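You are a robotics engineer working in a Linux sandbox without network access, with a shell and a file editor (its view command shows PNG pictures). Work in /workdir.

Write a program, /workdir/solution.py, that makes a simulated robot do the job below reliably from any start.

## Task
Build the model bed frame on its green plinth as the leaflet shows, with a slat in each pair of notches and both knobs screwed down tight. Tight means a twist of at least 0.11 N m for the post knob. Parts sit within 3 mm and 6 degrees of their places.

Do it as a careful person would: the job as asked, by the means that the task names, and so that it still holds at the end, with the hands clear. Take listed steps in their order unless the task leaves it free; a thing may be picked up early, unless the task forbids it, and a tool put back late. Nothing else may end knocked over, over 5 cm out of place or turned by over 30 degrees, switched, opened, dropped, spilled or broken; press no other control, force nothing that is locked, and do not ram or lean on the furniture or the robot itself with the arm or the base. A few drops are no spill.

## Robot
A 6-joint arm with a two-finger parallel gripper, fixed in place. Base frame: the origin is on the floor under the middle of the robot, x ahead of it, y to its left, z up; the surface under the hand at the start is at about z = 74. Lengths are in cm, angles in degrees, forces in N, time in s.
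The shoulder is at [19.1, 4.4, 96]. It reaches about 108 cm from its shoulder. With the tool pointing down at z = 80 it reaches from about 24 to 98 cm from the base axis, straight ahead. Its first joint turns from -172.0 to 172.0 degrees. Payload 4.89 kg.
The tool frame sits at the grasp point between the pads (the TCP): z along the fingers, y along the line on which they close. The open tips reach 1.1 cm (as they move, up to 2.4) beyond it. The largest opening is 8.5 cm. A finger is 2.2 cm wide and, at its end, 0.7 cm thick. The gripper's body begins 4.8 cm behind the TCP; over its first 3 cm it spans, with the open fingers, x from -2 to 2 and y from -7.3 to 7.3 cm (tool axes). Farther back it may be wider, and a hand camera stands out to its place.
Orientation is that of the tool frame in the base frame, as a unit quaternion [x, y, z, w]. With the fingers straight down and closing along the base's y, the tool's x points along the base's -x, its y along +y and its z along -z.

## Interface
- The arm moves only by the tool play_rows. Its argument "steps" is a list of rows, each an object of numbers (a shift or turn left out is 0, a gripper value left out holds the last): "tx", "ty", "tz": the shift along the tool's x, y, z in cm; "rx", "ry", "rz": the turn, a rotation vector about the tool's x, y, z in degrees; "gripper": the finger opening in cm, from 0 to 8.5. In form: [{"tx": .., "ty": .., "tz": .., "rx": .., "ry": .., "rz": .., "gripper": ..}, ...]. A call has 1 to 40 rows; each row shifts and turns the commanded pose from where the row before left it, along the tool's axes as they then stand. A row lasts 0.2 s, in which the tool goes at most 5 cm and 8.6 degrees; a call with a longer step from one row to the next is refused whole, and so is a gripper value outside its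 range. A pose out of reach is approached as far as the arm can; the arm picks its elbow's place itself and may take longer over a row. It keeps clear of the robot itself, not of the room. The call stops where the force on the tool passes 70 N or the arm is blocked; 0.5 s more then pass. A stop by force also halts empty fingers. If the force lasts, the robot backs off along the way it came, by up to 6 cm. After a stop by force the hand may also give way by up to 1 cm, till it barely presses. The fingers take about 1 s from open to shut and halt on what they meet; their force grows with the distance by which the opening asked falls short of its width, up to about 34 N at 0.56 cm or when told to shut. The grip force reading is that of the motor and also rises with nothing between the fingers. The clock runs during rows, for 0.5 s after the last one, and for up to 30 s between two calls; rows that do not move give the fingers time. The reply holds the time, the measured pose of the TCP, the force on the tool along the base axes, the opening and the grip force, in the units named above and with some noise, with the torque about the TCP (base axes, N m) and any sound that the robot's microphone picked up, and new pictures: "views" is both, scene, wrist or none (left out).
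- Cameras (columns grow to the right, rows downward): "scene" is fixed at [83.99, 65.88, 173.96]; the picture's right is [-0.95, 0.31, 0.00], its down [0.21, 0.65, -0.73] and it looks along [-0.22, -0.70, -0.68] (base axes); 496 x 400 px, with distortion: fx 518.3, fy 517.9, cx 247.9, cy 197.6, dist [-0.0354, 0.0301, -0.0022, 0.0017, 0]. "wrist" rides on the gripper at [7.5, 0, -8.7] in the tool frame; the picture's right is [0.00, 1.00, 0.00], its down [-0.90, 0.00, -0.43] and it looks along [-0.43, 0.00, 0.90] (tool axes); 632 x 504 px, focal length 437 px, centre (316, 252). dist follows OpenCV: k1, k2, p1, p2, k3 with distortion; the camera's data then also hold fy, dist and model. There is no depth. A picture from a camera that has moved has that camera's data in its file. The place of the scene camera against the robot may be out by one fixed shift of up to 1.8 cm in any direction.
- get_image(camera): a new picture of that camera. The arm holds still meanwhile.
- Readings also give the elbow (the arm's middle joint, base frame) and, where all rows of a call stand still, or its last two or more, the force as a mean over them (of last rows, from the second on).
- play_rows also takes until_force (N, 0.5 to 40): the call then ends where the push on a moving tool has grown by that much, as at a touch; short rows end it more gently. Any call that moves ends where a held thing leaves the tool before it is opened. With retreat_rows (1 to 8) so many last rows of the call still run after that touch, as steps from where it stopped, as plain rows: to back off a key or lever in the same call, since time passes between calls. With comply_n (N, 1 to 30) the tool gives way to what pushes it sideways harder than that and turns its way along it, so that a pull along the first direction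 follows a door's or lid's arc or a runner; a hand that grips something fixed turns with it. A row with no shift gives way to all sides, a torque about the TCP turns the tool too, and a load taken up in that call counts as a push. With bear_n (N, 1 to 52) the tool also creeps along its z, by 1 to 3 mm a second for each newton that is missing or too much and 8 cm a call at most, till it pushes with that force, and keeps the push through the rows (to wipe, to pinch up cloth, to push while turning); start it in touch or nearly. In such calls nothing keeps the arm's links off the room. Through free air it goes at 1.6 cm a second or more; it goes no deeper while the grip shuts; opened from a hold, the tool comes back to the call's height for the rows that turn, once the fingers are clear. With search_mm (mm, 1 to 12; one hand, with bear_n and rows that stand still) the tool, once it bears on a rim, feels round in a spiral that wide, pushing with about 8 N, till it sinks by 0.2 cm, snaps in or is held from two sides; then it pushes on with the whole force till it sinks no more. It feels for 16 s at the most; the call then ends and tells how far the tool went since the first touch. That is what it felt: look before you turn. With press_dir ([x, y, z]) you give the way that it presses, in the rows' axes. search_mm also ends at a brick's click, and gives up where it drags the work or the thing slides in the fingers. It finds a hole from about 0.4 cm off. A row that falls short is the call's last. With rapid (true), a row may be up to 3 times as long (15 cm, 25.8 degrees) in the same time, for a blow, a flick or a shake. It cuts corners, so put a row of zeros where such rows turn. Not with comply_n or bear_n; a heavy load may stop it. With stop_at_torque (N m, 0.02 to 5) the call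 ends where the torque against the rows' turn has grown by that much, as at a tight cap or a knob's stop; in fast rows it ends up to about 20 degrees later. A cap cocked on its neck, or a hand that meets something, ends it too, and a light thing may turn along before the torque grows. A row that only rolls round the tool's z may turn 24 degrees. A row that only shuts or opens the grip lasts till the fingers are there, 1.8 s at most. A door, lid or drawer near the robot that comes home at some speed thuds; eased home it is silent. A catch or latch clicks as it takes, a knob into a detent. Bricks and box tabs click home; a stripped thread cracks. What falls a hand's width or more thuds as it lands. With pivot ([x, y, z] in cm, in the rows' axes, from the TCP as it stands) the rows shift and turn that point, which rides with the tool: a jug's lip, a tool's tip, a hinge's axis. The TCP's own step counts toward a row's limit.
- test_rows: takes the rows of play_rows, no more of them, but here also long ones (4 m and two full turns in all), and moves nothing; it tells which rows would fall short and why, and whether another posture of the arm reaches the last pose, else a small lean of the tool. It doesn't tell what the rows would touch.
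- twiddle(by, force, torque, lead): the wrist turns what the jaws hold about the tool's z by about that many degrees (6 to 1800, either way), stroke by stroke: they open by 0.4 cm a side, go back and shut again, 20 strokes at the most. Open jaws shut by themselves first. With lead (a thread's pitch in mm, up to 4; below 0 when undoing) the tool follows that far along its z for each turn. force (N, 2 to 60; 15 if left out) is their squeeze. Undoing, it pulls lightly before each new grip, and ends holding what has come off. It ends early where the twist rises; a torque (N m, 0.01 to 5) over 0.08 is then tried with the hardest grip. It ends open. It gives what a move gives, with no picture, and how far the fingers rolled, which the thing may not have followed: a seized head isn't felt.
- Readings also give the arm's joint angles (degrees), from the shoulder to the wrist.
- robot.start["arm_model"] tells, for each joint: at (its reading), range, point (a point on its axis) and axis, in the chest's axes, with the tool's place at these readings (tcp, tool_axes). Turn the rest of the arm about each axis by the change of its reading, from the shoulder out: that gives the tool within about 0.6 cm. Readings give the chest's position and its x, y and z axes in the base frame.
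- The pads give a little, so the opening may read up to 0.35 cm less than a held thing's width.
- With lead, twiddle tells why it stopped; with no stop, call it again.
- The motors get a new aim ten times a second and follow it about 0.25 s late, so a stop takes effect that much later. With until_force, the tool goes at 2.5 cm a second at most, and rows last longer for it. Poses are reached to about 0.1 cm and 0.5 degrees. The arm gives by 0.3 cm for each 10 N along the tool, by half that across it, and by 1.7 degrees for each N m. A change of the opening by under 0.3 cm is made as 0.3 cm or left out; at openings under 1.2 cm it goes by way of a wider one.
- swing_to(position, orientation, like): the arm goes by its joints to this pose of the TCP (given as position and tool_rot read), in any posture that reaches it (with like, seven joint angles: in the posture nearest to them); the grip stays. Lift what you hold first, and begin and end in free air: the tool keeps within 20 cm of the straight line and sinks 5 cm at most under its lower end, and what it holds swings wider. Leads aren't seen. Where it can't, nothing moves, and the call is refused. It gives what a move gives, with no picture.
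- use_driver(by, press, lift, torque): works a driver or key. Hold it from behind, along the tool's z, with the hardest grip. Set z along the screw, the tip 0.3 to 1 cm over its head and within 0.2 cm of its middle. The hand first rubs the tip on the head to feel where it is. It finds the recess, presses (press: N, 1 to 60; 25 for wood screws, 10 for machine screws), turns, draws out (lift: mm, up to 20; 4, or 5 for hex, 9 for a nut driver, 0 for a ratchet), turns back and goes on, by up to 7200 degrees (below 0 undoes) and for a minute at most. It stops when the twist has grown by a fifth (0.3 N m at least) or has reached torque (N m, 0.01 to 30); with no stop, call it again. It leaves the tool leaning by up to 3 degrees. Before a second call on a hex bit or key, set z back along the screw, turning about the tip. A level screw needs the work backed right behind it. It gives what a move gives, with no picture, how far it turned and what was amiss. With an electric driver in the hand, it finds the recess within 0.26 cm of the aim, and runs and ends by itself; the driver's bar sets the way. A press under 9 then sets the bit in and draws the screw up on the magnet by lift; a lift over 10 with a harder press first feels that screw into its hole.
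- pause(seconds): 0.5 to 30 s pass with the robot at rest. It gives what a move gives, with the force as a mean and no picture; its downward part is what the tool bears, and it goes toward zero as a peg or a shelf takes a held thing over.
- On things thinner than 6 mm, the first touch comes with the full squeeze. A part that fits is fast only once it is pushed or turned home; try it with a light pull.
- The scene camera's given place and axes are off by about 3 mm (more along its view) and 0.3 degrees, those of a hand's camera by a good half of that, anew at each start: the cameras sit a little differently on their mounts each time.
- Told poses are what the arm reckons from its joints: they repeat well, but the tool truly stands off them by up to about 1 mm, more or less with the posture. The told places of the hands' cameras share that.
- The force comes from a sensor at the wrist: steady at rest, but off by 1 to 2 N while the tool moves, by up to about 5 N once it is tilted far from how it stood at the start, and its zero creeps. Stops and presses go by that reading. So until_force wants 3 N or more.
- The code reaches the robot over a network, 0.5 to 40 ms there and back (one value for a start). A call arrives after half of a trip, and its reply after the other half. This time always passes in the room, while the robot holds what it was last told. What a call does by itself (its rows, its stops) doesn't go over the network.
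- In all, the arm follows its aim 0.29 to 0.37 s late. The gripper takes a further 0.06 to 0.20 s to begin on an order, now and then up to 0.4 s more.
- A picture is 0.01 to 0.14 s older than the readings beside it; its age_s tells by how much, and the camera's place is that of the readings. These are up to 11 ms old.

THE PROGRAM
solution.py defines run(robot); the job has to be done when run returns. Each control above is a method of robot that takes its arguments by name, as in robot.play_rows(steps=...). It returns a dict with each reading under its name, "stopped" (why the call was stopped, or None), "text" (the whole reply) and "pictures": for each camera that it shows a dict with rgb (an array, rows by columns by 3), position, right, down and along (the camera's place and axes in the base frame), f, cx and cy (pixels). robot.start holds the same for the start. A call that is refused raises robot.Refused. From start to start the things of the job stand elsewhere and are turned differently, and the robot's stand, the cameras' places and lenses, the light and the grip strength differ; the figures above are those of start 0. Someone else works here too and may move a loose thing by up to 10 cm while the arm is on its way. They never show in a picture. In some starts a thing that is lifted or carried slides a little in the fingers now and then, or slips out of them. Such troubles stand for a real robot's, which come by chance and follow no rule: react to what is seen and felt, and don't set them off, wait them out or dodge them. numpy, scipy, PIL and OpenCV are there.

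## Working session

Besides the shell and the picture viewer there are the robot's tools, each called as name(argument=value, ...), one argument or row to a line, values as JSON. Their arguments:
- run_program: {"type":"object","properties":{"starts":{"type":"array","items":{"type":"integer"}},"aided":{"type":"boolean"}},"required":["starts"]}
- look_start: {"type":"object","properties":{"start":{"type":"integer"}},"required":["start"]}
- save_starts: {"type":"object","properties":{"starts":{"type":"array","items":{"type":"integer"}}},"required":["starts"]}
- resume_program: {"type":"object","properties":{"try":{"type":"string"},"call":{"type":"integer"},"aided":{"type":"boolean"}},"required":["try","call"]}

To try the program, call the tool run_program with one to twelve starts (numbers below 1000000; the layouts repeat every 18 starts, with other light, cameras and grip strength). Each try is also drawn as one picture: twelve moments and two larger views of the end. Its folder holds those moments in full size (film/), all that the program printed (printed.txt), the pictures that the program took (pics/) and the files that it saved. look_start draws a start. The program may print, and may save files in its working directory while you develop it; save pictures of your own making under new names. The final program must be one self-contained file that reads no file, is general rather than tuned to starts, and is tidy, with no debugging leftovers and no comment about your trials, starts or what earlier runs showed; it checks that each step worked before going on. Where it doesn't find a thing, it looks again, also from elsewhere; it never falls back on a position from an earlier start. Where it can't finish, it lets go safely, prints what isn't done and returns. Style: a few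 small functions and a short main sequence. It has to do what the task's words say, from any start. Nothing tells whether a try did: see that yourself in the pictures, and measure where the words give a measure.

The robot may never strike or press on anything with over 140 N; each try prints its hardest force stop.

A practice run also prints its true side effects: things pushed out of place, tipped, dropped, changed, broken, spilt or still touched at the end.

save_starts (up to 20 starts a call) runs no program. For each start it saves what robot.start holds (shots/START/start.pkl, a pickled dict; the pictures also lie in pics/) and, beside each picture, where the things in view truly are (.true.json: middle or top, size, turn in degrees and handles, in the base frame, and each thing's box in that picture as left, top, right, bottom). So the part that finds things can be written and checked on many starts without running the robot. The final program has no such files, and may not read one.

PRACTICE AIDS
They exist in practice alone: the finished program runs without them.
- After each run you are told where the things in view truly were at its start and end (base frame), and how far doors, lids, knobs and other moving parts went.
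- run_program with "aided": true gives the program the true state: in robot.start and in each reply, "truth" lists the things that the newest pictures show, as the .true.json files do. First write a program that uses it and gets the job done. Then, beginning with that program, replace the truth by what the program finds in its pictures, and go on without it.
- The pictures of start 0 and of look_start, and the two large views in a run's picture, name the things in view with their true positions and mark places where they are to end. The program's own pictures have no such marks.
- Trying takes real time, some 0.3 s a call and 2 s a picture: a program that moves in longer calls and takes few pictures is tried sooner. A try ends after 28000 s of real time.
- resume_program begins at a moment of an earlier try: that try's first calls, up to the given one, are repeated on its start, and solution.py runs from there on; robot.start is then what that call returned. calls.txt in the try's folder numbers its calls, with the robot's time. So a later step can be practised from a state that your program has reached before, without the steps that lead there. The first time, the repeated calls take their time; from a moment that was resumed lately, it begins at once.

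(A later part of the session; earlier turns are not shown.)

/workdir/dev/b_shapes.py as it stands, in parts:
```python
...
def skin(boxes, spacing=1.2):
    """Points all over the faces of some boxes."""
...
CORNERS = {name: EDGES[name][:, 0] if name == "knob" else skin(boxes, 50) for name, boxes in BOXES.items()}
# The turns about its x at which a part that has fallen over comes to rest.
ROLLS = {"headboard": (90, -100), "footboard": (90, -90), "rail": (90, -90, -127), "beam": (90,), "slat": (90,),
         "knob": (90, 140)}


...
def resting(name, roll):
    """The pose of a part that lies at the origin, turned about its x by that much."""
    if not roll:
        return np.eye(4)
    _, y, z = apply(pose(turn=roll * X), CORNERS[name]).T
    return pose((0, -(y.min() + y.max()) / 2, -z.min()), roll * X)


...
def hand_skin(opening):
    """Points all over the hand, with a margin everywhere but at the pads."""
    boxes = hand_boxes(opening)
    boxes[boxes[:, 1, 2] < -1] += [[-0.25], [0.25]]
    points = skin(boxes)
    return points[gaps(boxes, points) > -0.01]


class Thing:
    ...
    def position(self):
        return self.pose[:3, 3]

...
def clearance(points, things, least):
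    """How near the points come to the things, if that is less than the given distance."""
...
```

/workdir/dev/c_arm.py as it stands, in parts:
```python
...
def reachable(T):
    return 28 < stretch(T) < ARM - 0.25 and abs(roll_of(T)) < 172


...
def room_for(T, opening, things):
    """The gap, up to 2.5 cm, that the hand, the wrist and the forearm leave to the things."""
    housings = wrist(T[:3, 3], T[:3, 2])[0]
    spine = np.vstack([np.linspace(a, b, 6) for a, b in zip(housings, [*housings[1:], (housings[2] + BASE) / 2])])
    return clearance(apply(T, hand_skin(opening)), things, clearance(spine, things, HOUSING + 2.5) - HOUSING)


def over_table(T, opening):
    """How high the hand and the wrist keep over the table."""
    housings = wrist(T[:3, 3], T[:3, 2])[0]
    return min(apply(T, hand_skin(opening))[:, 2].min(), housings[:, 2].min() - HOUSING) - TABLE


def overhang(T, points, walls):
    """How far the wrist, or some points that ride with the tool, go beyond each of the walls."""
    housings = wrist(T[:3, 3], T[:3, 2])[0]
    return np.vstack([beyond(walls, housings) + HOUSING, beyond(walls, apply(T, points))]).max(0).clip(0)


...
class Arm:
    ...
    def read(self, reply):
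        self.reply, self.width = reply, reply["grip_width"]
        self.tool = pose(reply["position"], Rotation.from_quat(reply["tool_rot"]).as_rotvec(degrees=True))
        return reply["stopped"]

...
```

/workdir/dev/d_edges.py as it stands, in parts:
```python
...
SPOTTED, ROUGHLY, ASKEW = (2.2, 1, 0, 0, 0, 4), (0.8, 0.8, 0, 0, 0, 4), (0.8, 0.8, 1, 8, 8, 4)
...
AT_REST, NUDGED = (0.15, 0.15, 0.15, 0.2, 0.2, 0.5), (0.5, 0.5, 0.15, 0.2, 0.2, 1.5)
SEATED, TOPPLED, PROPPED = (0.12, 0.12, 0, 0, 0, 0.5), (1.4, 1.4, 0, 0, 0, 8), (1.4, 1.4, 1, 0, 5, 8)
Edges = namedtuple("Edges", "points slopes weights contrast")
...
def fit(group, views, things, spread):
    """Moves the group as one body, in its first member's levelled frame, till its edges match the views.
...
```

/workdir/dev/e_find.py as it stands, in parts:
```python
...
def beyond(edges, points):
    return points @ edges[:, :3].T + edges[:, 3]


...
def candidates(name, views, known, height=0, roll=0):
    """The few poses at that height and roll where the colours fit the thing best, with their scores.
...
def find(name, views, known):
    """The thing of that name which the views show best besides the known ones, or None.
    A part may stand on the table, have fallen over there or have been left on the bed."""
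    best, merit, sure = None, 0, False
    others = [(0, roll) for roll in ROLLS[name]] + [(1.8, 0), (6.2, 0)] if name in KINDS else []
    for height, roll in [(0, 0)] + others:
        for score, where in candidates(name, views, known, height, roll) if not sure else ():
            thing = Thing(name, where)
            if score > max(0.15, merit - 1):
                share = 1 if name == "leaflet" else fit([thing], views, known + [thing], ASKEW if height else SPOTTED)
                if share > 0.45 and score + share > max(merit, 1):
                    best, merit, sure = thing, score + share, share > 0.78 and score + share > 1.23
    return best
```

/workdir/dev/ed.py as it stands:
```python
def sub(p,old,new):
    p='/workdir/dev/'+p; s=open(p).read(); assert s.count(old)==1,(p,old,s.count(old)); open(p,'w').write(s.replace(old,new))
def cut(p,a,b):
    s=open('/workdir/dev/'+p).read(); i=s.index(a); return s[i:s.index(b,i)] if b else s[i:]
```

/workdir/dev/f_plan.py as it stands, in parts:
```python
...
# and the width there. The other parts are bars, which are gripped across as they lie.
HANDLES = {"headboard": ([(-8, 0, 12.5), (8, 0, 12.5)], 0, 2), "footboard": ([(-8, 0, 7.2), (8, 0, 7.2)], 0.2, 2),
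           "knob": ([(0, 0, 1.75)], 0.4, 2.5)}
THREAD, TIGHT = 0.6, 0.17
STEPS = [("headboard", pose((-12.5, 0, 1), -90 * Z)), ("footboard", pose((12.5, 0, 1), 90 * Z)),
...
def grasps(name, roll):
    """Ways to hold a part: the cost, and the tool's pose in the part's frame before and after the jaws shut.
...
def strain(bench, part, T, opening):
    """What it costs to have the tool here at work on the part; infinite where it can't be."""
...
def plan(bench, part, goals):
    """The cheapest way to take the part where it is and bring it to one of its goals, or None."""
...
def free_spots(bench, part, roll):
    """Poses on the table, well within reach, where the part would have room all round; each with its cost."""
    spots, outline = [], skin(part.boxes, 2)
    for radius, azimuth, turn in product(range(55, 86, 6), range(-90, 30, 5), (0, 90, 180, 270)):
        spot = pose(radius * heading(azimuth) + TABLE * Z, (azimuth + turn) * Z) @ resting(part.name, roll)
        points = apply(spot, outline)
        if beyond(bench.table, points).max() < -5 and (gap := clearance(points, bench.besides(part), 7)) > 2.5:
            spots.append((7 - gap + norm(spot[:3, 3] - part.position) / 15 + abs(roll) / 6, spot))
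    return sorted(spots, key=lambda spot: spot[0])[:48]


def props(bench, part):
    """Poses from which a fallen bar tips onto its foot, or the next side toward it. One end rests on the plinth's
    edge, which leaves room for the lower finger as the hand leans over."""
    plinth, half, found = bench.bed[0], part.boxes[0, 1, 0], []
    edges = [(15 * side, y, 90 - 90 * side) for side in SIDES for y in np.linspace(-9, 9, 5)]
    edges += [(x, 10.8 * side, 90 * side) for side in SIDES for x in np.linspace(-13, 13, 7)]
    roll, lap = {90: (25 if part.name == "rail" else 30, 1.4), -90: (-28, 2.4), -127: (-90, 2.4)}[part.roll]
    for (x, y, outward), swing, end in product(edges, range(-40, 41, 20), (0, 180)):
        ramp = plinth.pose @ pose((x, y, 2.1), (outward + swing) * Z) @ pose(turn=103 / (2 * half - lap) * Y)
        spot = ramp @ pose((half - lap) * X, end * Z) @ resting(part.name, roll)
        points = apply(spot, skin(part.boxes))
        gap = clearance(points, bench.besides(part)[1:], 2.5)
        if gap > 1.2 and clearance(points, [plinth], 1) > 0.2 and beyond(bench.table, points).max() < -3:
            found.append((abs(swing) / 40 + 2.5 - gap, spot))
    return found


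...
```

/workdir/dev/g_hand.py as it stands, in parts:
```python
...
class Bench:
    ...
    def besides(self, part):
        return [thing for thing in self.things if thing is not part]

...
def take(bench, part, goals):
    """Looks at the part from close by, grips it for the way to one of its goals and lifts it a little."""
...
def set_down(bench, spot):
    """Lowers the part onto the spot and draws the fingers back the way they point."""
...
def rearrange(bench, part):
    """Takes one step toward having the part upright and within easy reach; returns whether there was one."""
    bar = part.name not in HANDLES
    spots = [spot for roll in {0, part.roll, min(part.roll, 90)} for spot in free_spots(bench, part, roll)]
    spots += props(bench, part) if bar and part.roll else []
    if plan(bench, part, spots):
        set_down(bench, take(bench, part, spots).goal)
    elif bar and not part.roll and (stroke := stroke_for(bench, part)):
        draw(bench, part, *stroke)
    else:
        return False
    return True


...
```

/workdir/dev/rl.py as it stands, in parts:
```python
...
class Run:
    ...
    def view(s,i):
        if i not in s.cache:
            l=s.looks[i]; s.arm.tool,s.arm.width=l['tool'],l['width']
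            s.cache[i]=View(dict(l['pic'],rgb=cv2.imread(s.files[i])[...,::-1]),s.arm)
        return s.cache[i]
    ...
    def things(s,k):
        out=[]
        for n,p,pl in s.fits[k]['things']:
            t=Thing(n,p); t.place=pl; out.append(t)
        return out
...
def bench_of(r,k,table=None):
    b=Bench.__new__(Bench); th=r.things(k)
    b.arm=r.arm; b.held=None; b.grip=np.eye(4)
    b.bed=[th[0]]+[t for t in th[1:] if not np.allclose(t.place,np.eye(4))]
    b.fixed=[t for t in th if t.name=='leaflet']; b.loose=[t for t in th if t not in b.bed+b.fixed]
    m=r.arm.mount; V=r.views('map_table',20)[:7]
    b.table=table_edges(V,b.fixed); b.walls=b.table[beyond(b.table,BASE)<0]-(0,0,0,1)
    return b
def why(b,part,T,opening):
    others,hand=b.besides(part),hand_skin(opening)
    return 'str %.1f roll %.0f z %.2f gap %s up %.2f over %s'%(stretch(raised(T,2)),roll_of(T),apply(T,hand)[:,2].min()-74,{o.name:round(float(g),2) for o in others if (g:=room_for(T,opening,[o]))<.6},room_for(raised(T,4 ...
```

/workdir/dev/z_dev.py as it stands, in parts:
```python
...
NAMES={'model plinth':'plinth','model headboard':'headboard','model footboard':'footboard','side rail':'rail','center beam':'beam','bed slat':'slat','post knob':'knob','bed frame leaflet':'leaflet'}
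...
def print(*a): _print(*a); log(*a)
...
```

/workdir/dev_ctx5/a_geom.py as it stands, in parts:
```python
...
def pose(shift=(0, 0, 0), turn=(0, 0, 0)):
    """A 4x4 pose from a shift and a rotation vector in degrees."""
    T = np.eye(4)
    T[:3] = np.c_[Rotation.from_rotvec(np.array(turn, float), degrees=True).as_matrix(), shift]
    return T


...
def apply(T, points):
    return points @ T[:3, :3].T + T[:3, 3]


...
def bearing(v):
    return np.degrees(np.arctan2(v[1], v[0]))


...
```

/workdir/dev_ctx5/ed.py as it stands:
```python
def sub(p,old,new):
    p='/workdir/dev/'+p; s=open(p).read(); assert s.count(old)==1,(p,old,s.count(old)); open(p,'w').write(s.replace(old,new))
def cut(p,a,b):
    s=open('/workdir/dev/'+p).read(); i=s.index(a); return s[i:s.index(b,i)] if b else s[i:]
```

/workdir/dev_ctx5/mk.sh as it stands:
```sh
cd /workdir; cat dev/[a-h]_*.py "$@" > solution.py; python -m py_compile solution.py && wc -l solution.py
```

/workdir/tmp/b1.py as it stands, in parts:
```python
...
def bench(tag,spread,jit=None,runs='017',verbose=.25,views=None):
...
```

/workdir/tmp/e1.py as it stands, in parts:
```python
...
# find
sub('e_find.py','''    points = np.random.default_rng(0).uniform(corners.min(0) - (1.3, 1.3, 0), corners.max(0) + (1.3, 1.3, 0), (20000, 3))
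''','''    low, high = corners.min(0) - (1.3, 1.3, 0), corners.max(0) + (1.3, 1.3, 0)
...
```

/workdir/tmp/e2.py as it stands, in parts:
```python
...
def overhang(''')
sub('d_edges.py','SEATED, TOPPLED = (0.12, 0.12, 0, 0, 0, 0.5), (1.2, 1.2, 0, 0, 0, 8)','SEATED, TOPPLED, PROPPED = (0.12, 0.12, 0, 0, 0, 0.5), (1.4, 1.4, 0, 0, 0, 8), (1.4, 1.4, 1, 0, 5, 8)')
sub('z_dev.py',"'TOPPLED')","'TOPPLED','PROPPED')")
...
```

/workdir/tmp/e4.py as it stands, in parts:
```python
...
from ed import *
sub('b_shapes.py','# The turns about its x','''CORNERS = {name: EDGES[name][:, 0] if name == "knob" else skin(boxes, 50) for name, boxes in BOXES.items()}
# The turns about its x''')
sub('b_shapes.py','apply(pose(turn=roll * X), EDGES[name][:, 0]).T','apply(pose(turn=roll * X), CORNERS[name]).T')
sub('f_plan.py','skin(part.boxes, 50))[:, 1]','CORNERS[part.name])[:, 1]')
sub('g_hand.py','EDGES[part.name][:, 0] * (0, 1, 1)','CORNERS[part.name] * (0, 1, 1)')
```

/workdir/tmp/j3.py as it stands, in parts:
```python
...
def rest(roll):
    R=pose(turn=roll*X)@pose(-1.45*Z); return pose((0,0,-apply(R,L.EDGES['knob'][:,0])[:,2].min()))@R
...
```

View /workdir/tmp/m.png

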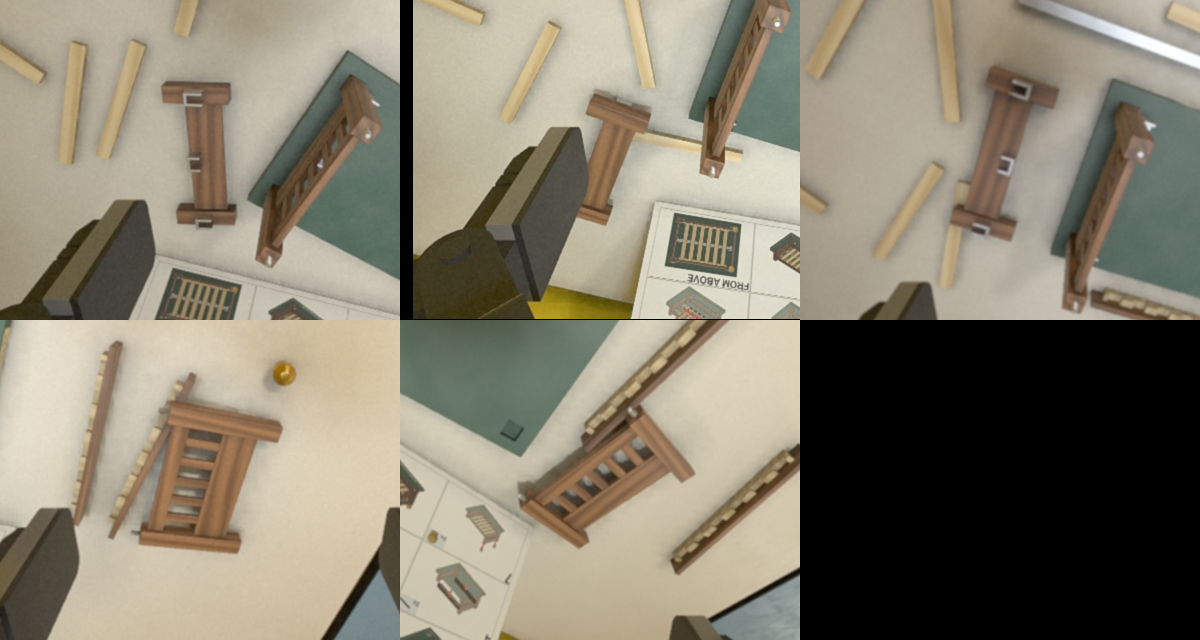

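```bash
cd /workdir; cat > tmp/t1.py <<'E'
from rl import *
for s in (87,88):
    r=Run('042_start%d'%s)
    k=[k for k,f in enumerate(r.fits) if 'examine' in f['why'] and r.looks[f['views'][-1]]['time']>300]
    k=max(k,key=lambda k:r.fits[k]['q']); b=bench_of(r,k); p=[t for t in b.loose if t.name=='footboard'][0]; p.pose=r.fits[k]['after']
    print(s,p.roll,len(grasps(p.name,p.roll)))
    for c,pick,g in grasps(p.name,p.roll):
        T=p.pose@pick
        if T[2,2]<-.6: print('  ',pick[:3,3].round(1),'%.0f'%np.degrees(np.arccos(min(1,-T[2,2]))),'%.1f'%strain(b,p,T,3.2),why(b,p,T,3.2)[:120]) if abs(round(np.degrees(np.arccos(min(1,-T[2,2]))))%27)<2 else 0
E
./py tmp/t1.py
```

```text
87 90 44
88 -90 44
```

```bash
cd /workdir; cat > tmp/t1.py <<'E'
from rl import *
for s in (87,88):
    r=Run('042_start%d'%s)
    k=[k for k,f in enumerate(r.fits) if 'examine' in f['why'] and r.looks[f['views'][-1]]['time']>300]
    k=max(k,key=lambda k:r.fits[k]['q']); b=bench_of(r,k); p=[t for t in b.loose if t.name=='footboard'][0]; p.pose=r.fits[k]['after']
    print(s,p.roll,len(grasps(p.name,p.roll)))
    for c,pick,g in grasps(p.name,p.roll)[::3]:
        T=p.pose@pick
        if T[2,2]<-.4: print('  ',pick[:3,3].round(1),'%.0f'%np.degrees(np.arccos(min(1,-T[2,2]))),'%.1f'%strain(b,p,T,3.2),why(b,p,T,3.2)[:120])
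print(sorted({round(float(np.degrees(np.arctan2(pick[1,2],-pick[2,2])))) for c,pick,g in grasps('footboard',90)}))
print(sorted({round(float(np.degrees(np.arctan2(pick[1,2],-pick[2,2])))) for c,pick,g in grasps('headboard',90)}))
E
./py tmp/t1.py
```

```text
87 90 44
   [-8.   1.6  8.8] 45 inf str 71.0 roll -109 z 0.18 gap {'plinth': -0.21, 'headboard': -1.41} up -0.81 over [0. 0. 0.]
   [-8.   1.3  9. ] 54 inf str 71.2 roll 70 z -1.75 gap {'plinth': -0.43, 'headboard': -4.97} up -1.80 over [0. 0. 0.]
   [8.  1.3 9. ] 54 inf str 55.3 roll -114 z 0.08 gap {'plinth': 0.32, 'headboard': -0.66} up -0.66 over [0. 0. 0.]
   [8.  1.  9.2] 63 inf str 56.1 roll 63 z -3.93 gap {'plinth': -0.3, 'headboard': -0.67} up -0.49 over [0. 0. 0.]
88 -90 44
   [-8.  -1.3  9. ] 54 inf str 77.4 roll 109 z -0.40 gap {'plinth': -0.06, 'headboard': -0.89, 'slat': 0.38} up -0.90 over [0. 0. 0.]
   [-8.  -1.6  8.8] 45 inf str 76.3 roll -76 z 1.53 gap {'headboard': -0.93} up -0.93 over [0. 0. 0.]
   [ 8.  -1.   9.2] 63 inf str 93.7 roll -67 z 1.36 gap {'headboard': -0.27, 'leaflet': -5.39} up -3.33 over [0. 0. 0.]
   [ 8.  -1.6  8.8] 45 inf str 91.7 roll 102 z 1.53 gap {'leaflet': -1.34} up -1.02 over [0. 0. 0.]
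[-45, -36, -27, -18, -9, 0, 9, 18, 27, 36, 45]
[-54, -45, -36, -27, -18, -9, 0, 9, 18, 27, 36, 45, 54]
```

```bash
cd /workdir; cat > tmp/t1.py <<'E'
from rl import *
from collections import Counter
r=Run('042_start84')
k=[k for k,f in enumerate(r.fits) if 'take' in f['why'] and r.looks[f['views'][-1]]['time']>890][0]
b=bench_of(r,k); p=[t for t in b.loose if t.name=='rail'][0]
print(p.roll,p.position); S=props(b,p); print(len(S))
t0=time.time()
G=[(c,pick,g) for c,pick,g in grasps('rail',90) if strain(b,p,p.pose@pick,4.2)<np.inf]; print(len(G),len(grasps('rail',90)),time.time()-t0)
for c,spot in S:
    C=Counter()
    for _,pick,g in G:
        T=spot@g; hand=hand_skin(3.5); o=b.besides(p)
        if not reachable(T): C['reach']+=1
        elif over_table(T,3.5)<0: C['table']+=1
        elif room_for(T,3.5,o)<.15: C['gap '+min(o,key=lambda t:room_for(T,3.5,[t])).name]+=1
        elif overhang(T,hand,b.walls).any(): C['wall']+=1
        else: C['ok']+=1
    print(spot[:2,3].round(0),'%.0f'%bearing(spot[:3,0]),dict(C))
im=np.full((700,700,3),255,np.uint8)
for t in b.things:
    for q in apply(t.pose,skin(t.boxes,.5)): cv2.circle(im,(int((q[0]-10)*6),int((30-q[1])*6)),1,(0,0,0),-1)
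for c,s in S: cv2.line(im,*[(int((q[0]-10)*6),int((30-q[1])*6)) for q in apply(s,np.array([[-11.4,0,0],[11.4,0,0]]))],(0,0,255))
cv2.imwrite('tmp/m.png',im)
E
./py tmp/t1.py
```

```text
90 [86.12  -7.612 74.4  ]
0
384 390 2.7525575160980225
```

View /workdir/tmp/m.png

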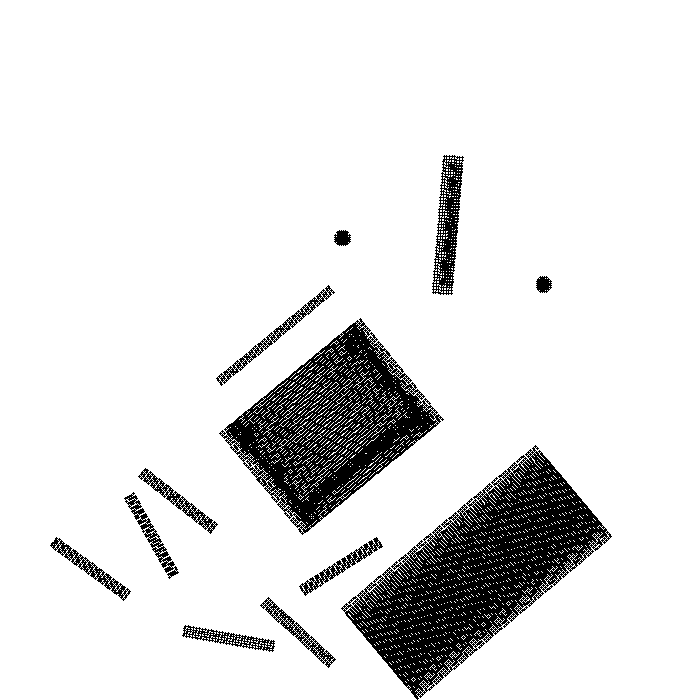

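```bash
cd /workdir; cat > tmp/e.py <<'E'
from ed import *
sub('f_plan.py','''        gap = clearance(points, bench.besides(part)[1:], 2.5)
        if gap > 1.2 and clearance(points, [plinth], 1) > 0.2 and beyond(bench.table, points).max() < -3:
            found.append((abs(swing) / 40 + 2.5 - gap, spot))
''','''        gap = clearance(points, bench.besides(part)[len(bench.bed):], 2.5)
        if gap > 1.2 and clearance(points, bench.bed, 1) > 0.15 and beyond(bench.table, points).max() < -3:
            found.append((abs(swing) / 20 + 2.5 - gap, spot))
''')
sub('f_plan.py','-90: (-28, 2.4), -127: (-90, 2.4)}','-90: (-28, 1.85), -127: (-90, 1.4)}')
sub('f_plan.py','''HANDLES = {"headboard": ([(-8, 0, 12.5), (8, 0, 12.5)], 0, 2), "footboard": ([(-8, 0, 7.2), (8, 0, 7.2)], 0.2, 2),
           "knob": ([(0, 0, 1.75)], 0.4, 2.5)}
''','''HANDLES = {"headboard": (list(product((-8, 8), [0], (0.7, 8.1, 12.5))), 0, 2),
           "footboard": (list(product((-8, 8), [0], (0.7, 7.2))), 0.2, 2), "knob": ([(0, 0, 1.75)], 0.4, 2.5)}
''')
E
./py tmp/e.py; cat > tmp/t2.py <<'E'
from rl import *
for s in (89,90,91):
    r=Run('042_start%d'%s); name='footboard' if s<90 else 'headboard'
    t0=[l['time'] for l in r.looks if 'sweep' in l['why']][4]
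    ids=[i for i,l in enumerate(r.looks) if t0-45<l['time']<t0+25 and ('sweep' in l['why'] or 'map_table' in l['why'])]
    k=[k for k,f in enumerate(r.fits) if f['views'][-1]==ids[-1] or f['views'][-1]==ids[6]][0]; k=[k for k,f in enumerate(r.fits) if f['why'][0]=='find' and r.looks[f['views'][-1]]['time']>t0][0]
    known=r.things(k)[:-1]; V=[r.view(i) for i in r.fits[k]['views']]
    tr=[t for i in r.fits[k]['views'] for t in r.looks[i]['truth'] if t['name']=='model '+name][0]; print(s,len(V),tr['centre'],tr['tilt'])
    for roll in ROLLS[name]:
        for score,where in list(candidates(name,V,known,0,roll))[:3]:
            o=[]
            for sp in ((1.2,1.2,1.5,20,6,5),(1.5,1.5,2,25,8,8)):
                t=Thing(name,where); q=fit([t],V,known+[t],sp); q2=fit([t],V,known+[t],ASKEW)
                o.append('q%.2f %.2f d%.1f roll %.0f'%(q,q2,norm(t.middle-tr['centre']),np.degrees(np.arctan2(t.pose[2,1],t.pose[2,2]))))
            print('  ',roll,'%.2f'%score,'%.0f'%bearing(where[:3,0]),o)
E
./py tmp/t2.py
```

```text
89 11 [54.1, -57.5, 76.2] 90
   90 0.31 132 ['q0.29 0.29 d17.0 roll 98', 'q0.31 0.31 d16.1 roll 89']
   90 0.30 -44 ['q0.86 0.87 d0.1 roll 90', 'q0.86 0.86 d0.1 roll 90']
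   90 0.30 136 ['q0.52 0.53 d1.0 roll 112', 'q0.53 0.54 d0.9 roll 116']
   -90 0.29 -48 ['q0.70 0.70 d1.8 roll -90', 'q0.70 0.70 d1.8 roll -90']
   -90 0.29 132 ['q0.82 0.82 d1.4 roll -90', 'q0.82 0.82 d1.4 roll -90']
   -90 0.23 48 ['q0.44 0.44 d28.9 roll -70', 'q0.43 0.43 d28.9 roll -70']
90 11 [87.7, -13.4, 76.5] 79
   90 0.36 136 ['q0.47 0.50 d1.9 roll 99', 'q0.49 0.47 d2.3 roll 94']
   90 0.34 -36 ['q0.53 0.54 d2.6 roll 71', 'q0.49 0.70 d1.3 roll 79']
   90 0.31 -40 ['q0.54 0.52 d1.1 roll 93', 'q0.78 0.78 d1.5 roll 79']
   -100 0.26 -56 ['q0.47 0.47 d4.5 roll -121', 'q0.47 0.47 d4.2 roll -124']
   -100 0.25 -40 ['q0.57 0.57 d1.3 roll -101', 'q0.54 0.54 d1.8 roll -102']
   -100 0.24 -28 ['q0.47 0.45 d5.4 roll -110', 'q0.43 0.45 d3.8 roll -112']
91 11 [87.4, -23.2, 76.4] 80
   90 0.40 -136 ['q0.29 0.29 d12.5 roll 85', 'q0.26 0.28 d12.5 roll 84']
   90 0.39 56 ['q0.27 0.28 d11.5 roll 85', 'q0.26 0.26 d11.6 roll 85']
   90 0.36 -132 ['q0.25 0.27 d11.4 roll 94', 'q0.27 0.27 d12.3 roll 84']
   -100 0.27 -64 ['q0.39 0.39 d6.2 roll -119', 'q0.41 0.44 d3.6 roll -109']
   -100 0.25 -52 ['q0.54 0.54 d0.2 roll -99', 'q0.54 0.55 d0.2 roll -99']
   -100 0.24 -124 ['q0.26 0.28 d10.8 roll -88', 'q0.27 0.27 d12.6 roll -129']
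```

```bash
cd /workdir; cat > tmp/e.py <<'E'
from ed import *
sub('d_edges.py','(1.4, 1.4, 1, 0, 5, 8)','(2, 1.4, 1.2, 10, 5, 8)')
sub('b_shapes.py' if 'ROLLS = ' in open('dev/b_shapes.py').read() else 'a_geom.py','''# The turns about its x at which a part that has fallen over comes to rest.
ROLLS = {"headboard": (90, -100), "footboard": (90, -90), "rail": (90, -90, -127), "beam": (90,), "slat": (90,),
         "knob": (90, 140)}
''','''# The turns about its x at which a part that has fallen over comes to rest, on the table or on another part.
ROLLS = {"headboard": (90, -100, 80, -80), "footboard": (90, -90), "rail": (90, -90, -127), "beam": (90,),
         "slat": (90,), "knob": (90, 140)}
''')
sub('e_find.py','''            thing = Thing(name, where)
''','''            thing, spread = Thing(name, where), PROPPED if height or roll else SPOTTED
''')
sub('e_find.py','known + [thing], ASKEW if height else SPOTTED)','known + [thing], spread)')
E
./py tmp/e.py; cat > tmp/t2.py <<'E'
from rl import *
import sys
C=[('042_start%d'%s,n,t) for s,n,t in ((84,'footboard',300),(87,'footboard',300),(88,'footboard',280),(89,'footboard',300),(90,'headboard',250),(91,'headboard',250),(84,'rail',700))]+[('035_start56','rail',0),('035_start56','rail',1000),('032_start75','knob',0)]
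for run,name,t0 in C[int(sys.argv[1])::2]:
    r=Run(run); k=[k for k,f in enumerate(r.fits) if f['why'][0]=='find' and r.looks[f['views'][-1]]['time']>t0 and f['things'][-1][0]==name][0]
    known=r.things(k)[:-1]; V=[r.view(i) for i in r.fits[k]['views']]
    c=time.time(); t=find(name,V,known)
    tr=[x for i in r.fits[k]['views'] for x in r.looks[i]['truth'] if NAMES.get(x['name'])==name and x['tilt']>20][0]
    print(run,name,tr['tilt'],t and 'd%.1f roll %.0f q%.2f'%(norm(t.middle-tr['centre']),np.degrees(np.arctan2(t.pose[2,1],t.pose[2,2])),fit([t],V,known+[t],SEATED)),'%.0fs'%(time.time()-c),flush=True)
E
./py tmp/t2.py 0 > tmp/o1.txt & ./py tmp/t2.py 1; wait; cat tmp/o1.txt
```

```text
042_start87 footboard 90 d0.1 roll 90 q0.91 19s
042_start89 footboard 90 d0.1 roll 90 q0.86 37s
042_start91 headboard 80 d0.2 roll -81 q0.79 64s
035_start56 rail 127 d0.7 roll -104 q0.82 18s
032_start75 knob 140 d0.3 roll -0 q0.62 7s
042_start84 footboard 90 d0.1 roll 90 q0.93 20s
042_start88 footboard 90 d0.2 roll -90 q0.97 23s
042_start90 headboard 79 d0.1 roll -79 q0.86 56s
042_start84 rail 90 d0.1 roll 91 q0.99 12s
035_start56 rail 89 d0.1 roll -89 q0.97 18s
```

```bash
cd /workdir; cat > tmp/e.py <<'E'
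from ed import *
sub('g_hand.py',cut('g_hand.py','    bar = part.name not in HANDLES','    elif bar and not'),'''    bar = part.name not in HANDLES
    rolls = {part.roll} if bar else {0, part.roll, min(part.roll, 90)}
    spots = [spot for roll in rolls for spot in free_spots(bench, part, roll)]
    if way := plan(bench, part, spots + (props(bench, part) if bar and part.roll else [])):
        set_down(bench, take(bench, part, [(0, way.goal)]).goal)
''')
sub('f_plan.py','''    """Poses on the table, well within reach, where the part would have room all round; each with its cost."""
''','''    """Poses on the table, well within reach, where the part would have room all round; each with its cost.
    Chance has a share in the cost, so that a spot which leads nowhere isn't chosen again and again."""
''')
sub('f_plan.py','''            spots.append((7 - gap + norm(spot[:3, 3] - part.position) / 15 + abs(roll) / 6, spot))
''','''            cost = 7 - gap + norm(spot[:3, 3] - part.position) / 15 + abs(roll) / 6
            spots.append((cost + np.random.uniform(0, 3), spot))
''')
E
./py tmp/e.py; cat > tmp/t3.py <<'E'
from rl import *
import sys
C=[('042_start%d'%s,n,t) for s,n,t in ((87,'footboard',300),(88,'footboard',280),(89,'footboard',300),(90,'headboard',250),(91,'headboard',250),(84,'rail',700))]
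for run,name,t0 in C[int(sys.argv[1])::2]:
    r=Run(run); k=[k for k,f in enumerate(r.fits) if f['why'][0]=='find' and r.looks[f['views'][-1]]['time']>t0 and f['things'][-1][0]==name][0]
    known=r.things(k)[:-1]; V=[r.view(i) for i in r.fits[k]['views']]
    p=find(name,V,known)
    k2=[j for j,f in enumerate(r.fits) if j>k and f['why'][0]=='find' and f['things'][-1][0]=='knob'][1]
    b=bench_of(r,k2); b.loose=[t for t in b.loose if t.name!=name]+[p]
    for n in range(4):
        c=time.time(); bar=name=='rail'; rolls={p.roll} if bar else {0,p.roll,min(p.roll,90)}
        way=plan(b,p,[s for roll in rolls for s in free_spots(b,p,roll)]+(props(b,p) if bar else []))
        if not way: print(run,'none'); break
        a=p.pose@way.pick; p.pose=way.goal
        print(run,name,'grip',way.pick[:3,3].round(1),'lean %.0f %.0f'%tuple(np.degrees(np.arccos(min(1,-T[2,2]))) for T in (a,way.goal@way.grasp)),'->',p.position.round(),p.roll,'%.0fs'%(time.time()-c),flush=True)
        if not p.roll: break
        if p.roll==-80: p.pose=p.pose@inv(resting(name,-80))@resting(name,-100)
E
./py tmp/t3.py 0 > tmp/o1.txt & ./py tmp/t3.py 1; wait; cat tmp/o1.txt
```

```text
042_start88 none
042_start90 headboard grip [-8.  -1.4 14.4] lean 43 36 -> [85.  7. 74.] 0 4s
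042_start84 rail grip [4.5 2.4 1.5] lean 1 65 -> [ 48. -59.  75.] 0 11s
042_start87 footboard grip [8.  2.1 0. ] lean 18 18 -> [ 63. -58.  75.] 90 2s
042_start87 footboard grip [-8.   1.6  8.8] lean 45 45 -> [ 56. -56.  74.] 0 1s
042_start89 footboard grip [-8.   1.6  8.8] lean 45 45 -> [ 56. -56.  74.] 0 1s
042_start91 headboard grip [-8.  -1.4 14.4] lean 45 36 -> [85.  7. 74.] 0 3s
```

```bash
cd /workdir; cat > tmp/t1.py <<'E'
from rl import *
for s in (88,):
    r=Run('042_start%d'%s)
    k=[k for k,f in enumerate(r.fits) if 'examine' in f['why'] and r.looks[f['views'][-1]]['time']>300]
    k=max(k,key=lambda k:r.fits[k]['q']); b=bench_of(r,k); p=[t for t in b.loose if t.name=='footboard'][0]; p.pose=r.fits[k]['after']
    for c,pick,g in grasps(p.name,p.roll):
        T=p.pose@pick
        if T[2,2]<-.85: print('  ',pick[:3,3].round(1),'%.0f'%np.degrees(np.arccos(min(1,-T[2,2]))),why(b,p,T,3.2)[:100])
E
./py tmp/t1.py
```

```text
   [-8.  -2.1  1.4] 18 str 72.5 roll 88 z 1.94 gap {} up 1.32 over [0. 0. 0.]
   [-8.  -2.1  1.4] 18 str 72.5 roll -92 z 1.94 gap {} up 2.50 over [0. 0. 0.]
   [-8.  -2.2  1. ] 9 str 72.2 roll 86 z 2.10 gap {} up 1.64 over [0. 0. 0.]
   [-8.  -2.2  1. ] 9 str 72.2 roll -94 z 2.10 gap {} up 2.50 over [0. 0. 0.]
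   [-8.  -2.2  0.7] 0 str 72.0 roll 83 z 2.27 gap {} up 2.50 over [0. 0. 0.]
   [-8.  -2.2  0.7] 0 str 72.0 roll -97 z 2.27 gap {} up 2.50 over [0. 0. 0.]
   [-8.  -2.2  0.4] 9 str 71.9 roll 80 z 2.10 gap {} up 2.50 over [0. 0. 0.]
   [-8.  -2.2  0.4] 9 str 71.9 roll -100 z 2.10 gap {} up 2.50 over [0. 0. 0.]
   [-8.  -2.1  0. ] 18 str 72.1 roll 76 z 1.94 gap {} up 2.50 over [0. 0. 0.]
   [-8.  -2.1  0. ] 18 str 72.1 roll -104 z 1.94 gap {} up 2.50 over [0. 0. 0.]
   [-8.  -2.  -0.3] 27 str 72.3 roll 73 z 1.78 gap {} up 2.50 over [0. 0. 0.]
   [-8.  -2.  -0.3] 27 str 72.3 roll -107 z 1.78 gap {} up 2.50 over [0. 0. 0.]
   [ 8.  -2.1  1.4] 18 str 88.5 roll 89 z 1.94 gap {'leaflet': -0.36} up 0.12 over [0. 0. 0.]
   [ 8.  -2.1  1.4] 18 str 88.5 roll -91 z 1.94 gap {} up 2.50 over [0. 0. 0.]
   [ 8.  -2.2  1. ] 9 str 88.2 roll 86 z 2.10 gap {} up 1.65 over [0. 0. 0.]
   [ 8.  -2.2  1. ] 9 str 88.2 roll -94 z 2.10 gap {} up 2.50 over [0. 0. 0.]
   [ 8.  -2.2  0.7] 0 str 88.1 roll 84 z 2.27 gap {} up 2.50 over [0. 0. 0.]
   [ 8.  -2.2  0.7] 0 str 88.1 roll -96 z 2.27 gap {} up 2.50 over [0. 0. 0.]
   [ 8.  -2.2  0.4] 9 str 88.0 roll 81 z 2.10 gap {} up 2.50 over [0. 0. 0.]
   [ 8.  -2.2  0.4] 9 str 88.0 roll -99 z 2.10 gap {} up 2.50 over [0. 0. 0.]
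   [ 8.  -2.1  0. ] 18 str 88.1 roll 79 z 1.94 gap {} up 2.50 over [0. 0. 0.]
   [ 8.  -2.1  0. ] 18 str 88.1 roll -101 z 1.94 gap {} up 2.50 over [0. 0. 0.]
   [ 8.  -2.  -0.3] 27 str 88.3 roll 75 z 1.78 gap {} up 2.50 over [0. 0. 0.]
   [ 8.  -2.  -0.3] 27 str 88.3 roll -105 z 1.78 gap {} up 2.50 over [0. 0. 0.]
```

```bash
cd /workdir; cat > tmp/t1.py <<'E'
from rl import *
r=Run('042_start88')
k=[k for k,f in enumerate(r.fits) if 'examine' in f['why'] and r.looks[f['views'][-1]]['time']>300]
k=max(k,key=lambda k:r.fits[k]['q']); b=bench_of(r,k); p=[t for t in b.loose if t.name=='footboard'][0]; p.pose=r.fits[k]['after']
for roll in (0,-90):
    S=free_spots(b,p,roll); print(roll,len(S),[s[:2,3].round() for c,s in S[:5]]); w=plan(b,p,S); print(w and w.goal[:3,3])
print(b.table)
E
./py tmp/t1.py
```

```text
0 1 [array([ 42., -60.])]
None
-90 0 []
None
[[  -0.705   -0.709    0.     -31.986]
 [   0.709   -0.705    0.    -122.203]
 [   0.705    0.709    0.     -87.515]
 [  -0.709    0.705    0.      51.171]]
```

```bash
cd /workdir; cat > tmp/e.py <<'E'
from ed import *
sub('f_plan.py','product(range(55, 86, 6), range(-90, 30, 5), (0, 90, 180, 270))','product(range(49, 86, 4), range(-90, 30, 4), range(0, 360, 45))')
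sub('f_plan.py','.max() < -5 and (gap := clearance(points, bench.besides(part), 7)) > 2.5:','.max() < -4 and (gap := clearance(points, bench.besides(part), 7)) > 1.5:')
E
./py tmp/e.py; time ./py tmp/t1.py;  ./py tmp/t3.py 0 > tmp/o1.txt & ./py tmp/t3.py 1; wait; cat tmp/o1.txt
```

```text
0 23 [array([ 59., -61.]), array([ 43., -59.]), array([ 39., -62.]), array([ 39., -62.]), array([ 41., -65.])]
None
-90 1 [array([ 37., -59.])]
[ 36.776 -58.855  76.4  ]
[[  -0.705   -0.709    0.     -31.986]
 [   0.709   -0.705    0.    -122.203]
 [   0.705    0.709    0.     -87.515]
 [  -0.709    0.705    0.      51.171]]
042_start88 footboard grip [-8.  -2.1  1.4] lean 18 18 -> [ 37. -59.  76.] -90 3s
042_start88 footboard grip [-8.  -2.1  1.4] lean 18 18 -> [ 37. -59.  76.] -90 2s
042_start88 footboard grip [-8.  -2.1  1.4] lean 18 18 -> [ 37. -59.  76.] -90 2s
042_start88 footboard grip [-8.  -2.1  1.4] lean 18 18 -> [ 37. -59.  76.] -90 2s
042_start90 headboard grip [-8.  -1.4 14.4] lean 43 36 -> [77.  8. 74.] 0 7s
042_start84 rail grip [4.5 2.4 1.5] lean 1 65 -> [ 48. -59.  75.] 0 12s
042_start87 footboard grip [ 8.   2.  -0.3] lean 27 27 -> [ 62. -59.  75.] 90 4s
042_start87 footboard grip [-8.   1.6  8.8] lean 45 45 -> [ 56. -58.  74.] 0 2s
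042_start89 footboard grip [-8.   1.6  8.8] lean 45 45 -> [85. -9. 74.] 0 2s
042_start91 headboard grip [-8.  -1.4 14.4] lean 45 36 -> [81. -8. 74.] 0 6s
real	0m7.111s
user	0m6.740s
sys	0m0.369s
```

```bash
cd /workdir; cat > tmp/e.py <<'E'
from ed import *
sub('f_plan.py','product(range(49, 86, 4), range(-90, 30, 4), range(0, 360, 45))','product(range(49, 94, 4), range(-90, 30, 4), range(0, 360, 45))')
sub('f_plan.py','cost = 7 - gap + norm(spot[:3, 3] - part.position) / 15 + abs(roll) / 6','cost = 7 - gap + norm(spot[:3, 3] - part.position) / 15 + max(radius - 81, 0) / 3 + abs(roll) / 6')
sub('f_plan.py','Poses on the table, well within reach, where','Poses on the table, within reach, where')
E
./py tmp/e.py;  ./py tmp/t3.py 0 > tmp/o1.txt & ./py tmp/t3.py 1; wait; cat tmp/o1.txt; sh dev/mk.sh dev/z_dev.py
```

```text
042_start88 footboard grip [-8.  -2.1  1.4] lean 18 18 -> [ 37. -59.  76.] -90 4s
042_start88 footboard grip [-8.  -2.1  1.4] lean 18 18 -> [ 37. -59.  76.] -90 3s
042_start88 footboard grip [-8.  -2.1  1.4] lean 18 18 -> [ 37. -59.  76.] -90 2s
042_start88 footboard grip [-8.  -2.1  1.4] lean 18 18 -> [ 37. -59.  76.] -90 3s
042_start90 headboard grip [-8.  -1.4 14.4] lean 43 36 -> [77.  8. 74.] 0 11s
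042_start84 rail grip [4.5 2.4 1.5] lean 1 65 -> [ 48. -59.  75.] 0 18s
042_start87 footboard grip [-8.   2.2  0.4] lean 9 9 -> [ 56. -64.  75.] 90 4s
042_start87 footboard grip [-8.   2.2  0.7] lean 0 0 -> [ 62. -59.  75.] 90 4s
042_start87 footboard grip [-8.   1.6  8.8] lean 45 45 -> [ 48. -50.  74.] 0 3s
042_start89 footboard grip [-8.   1.6  8.8] lean 45 45 -> [85. -9. 74.] 0 3s
042_start91 headboard grip [-8.  -1.4 14.4] lean 45 36 -> [81. -8. 74.] 0 9s
1233 solution.py
```

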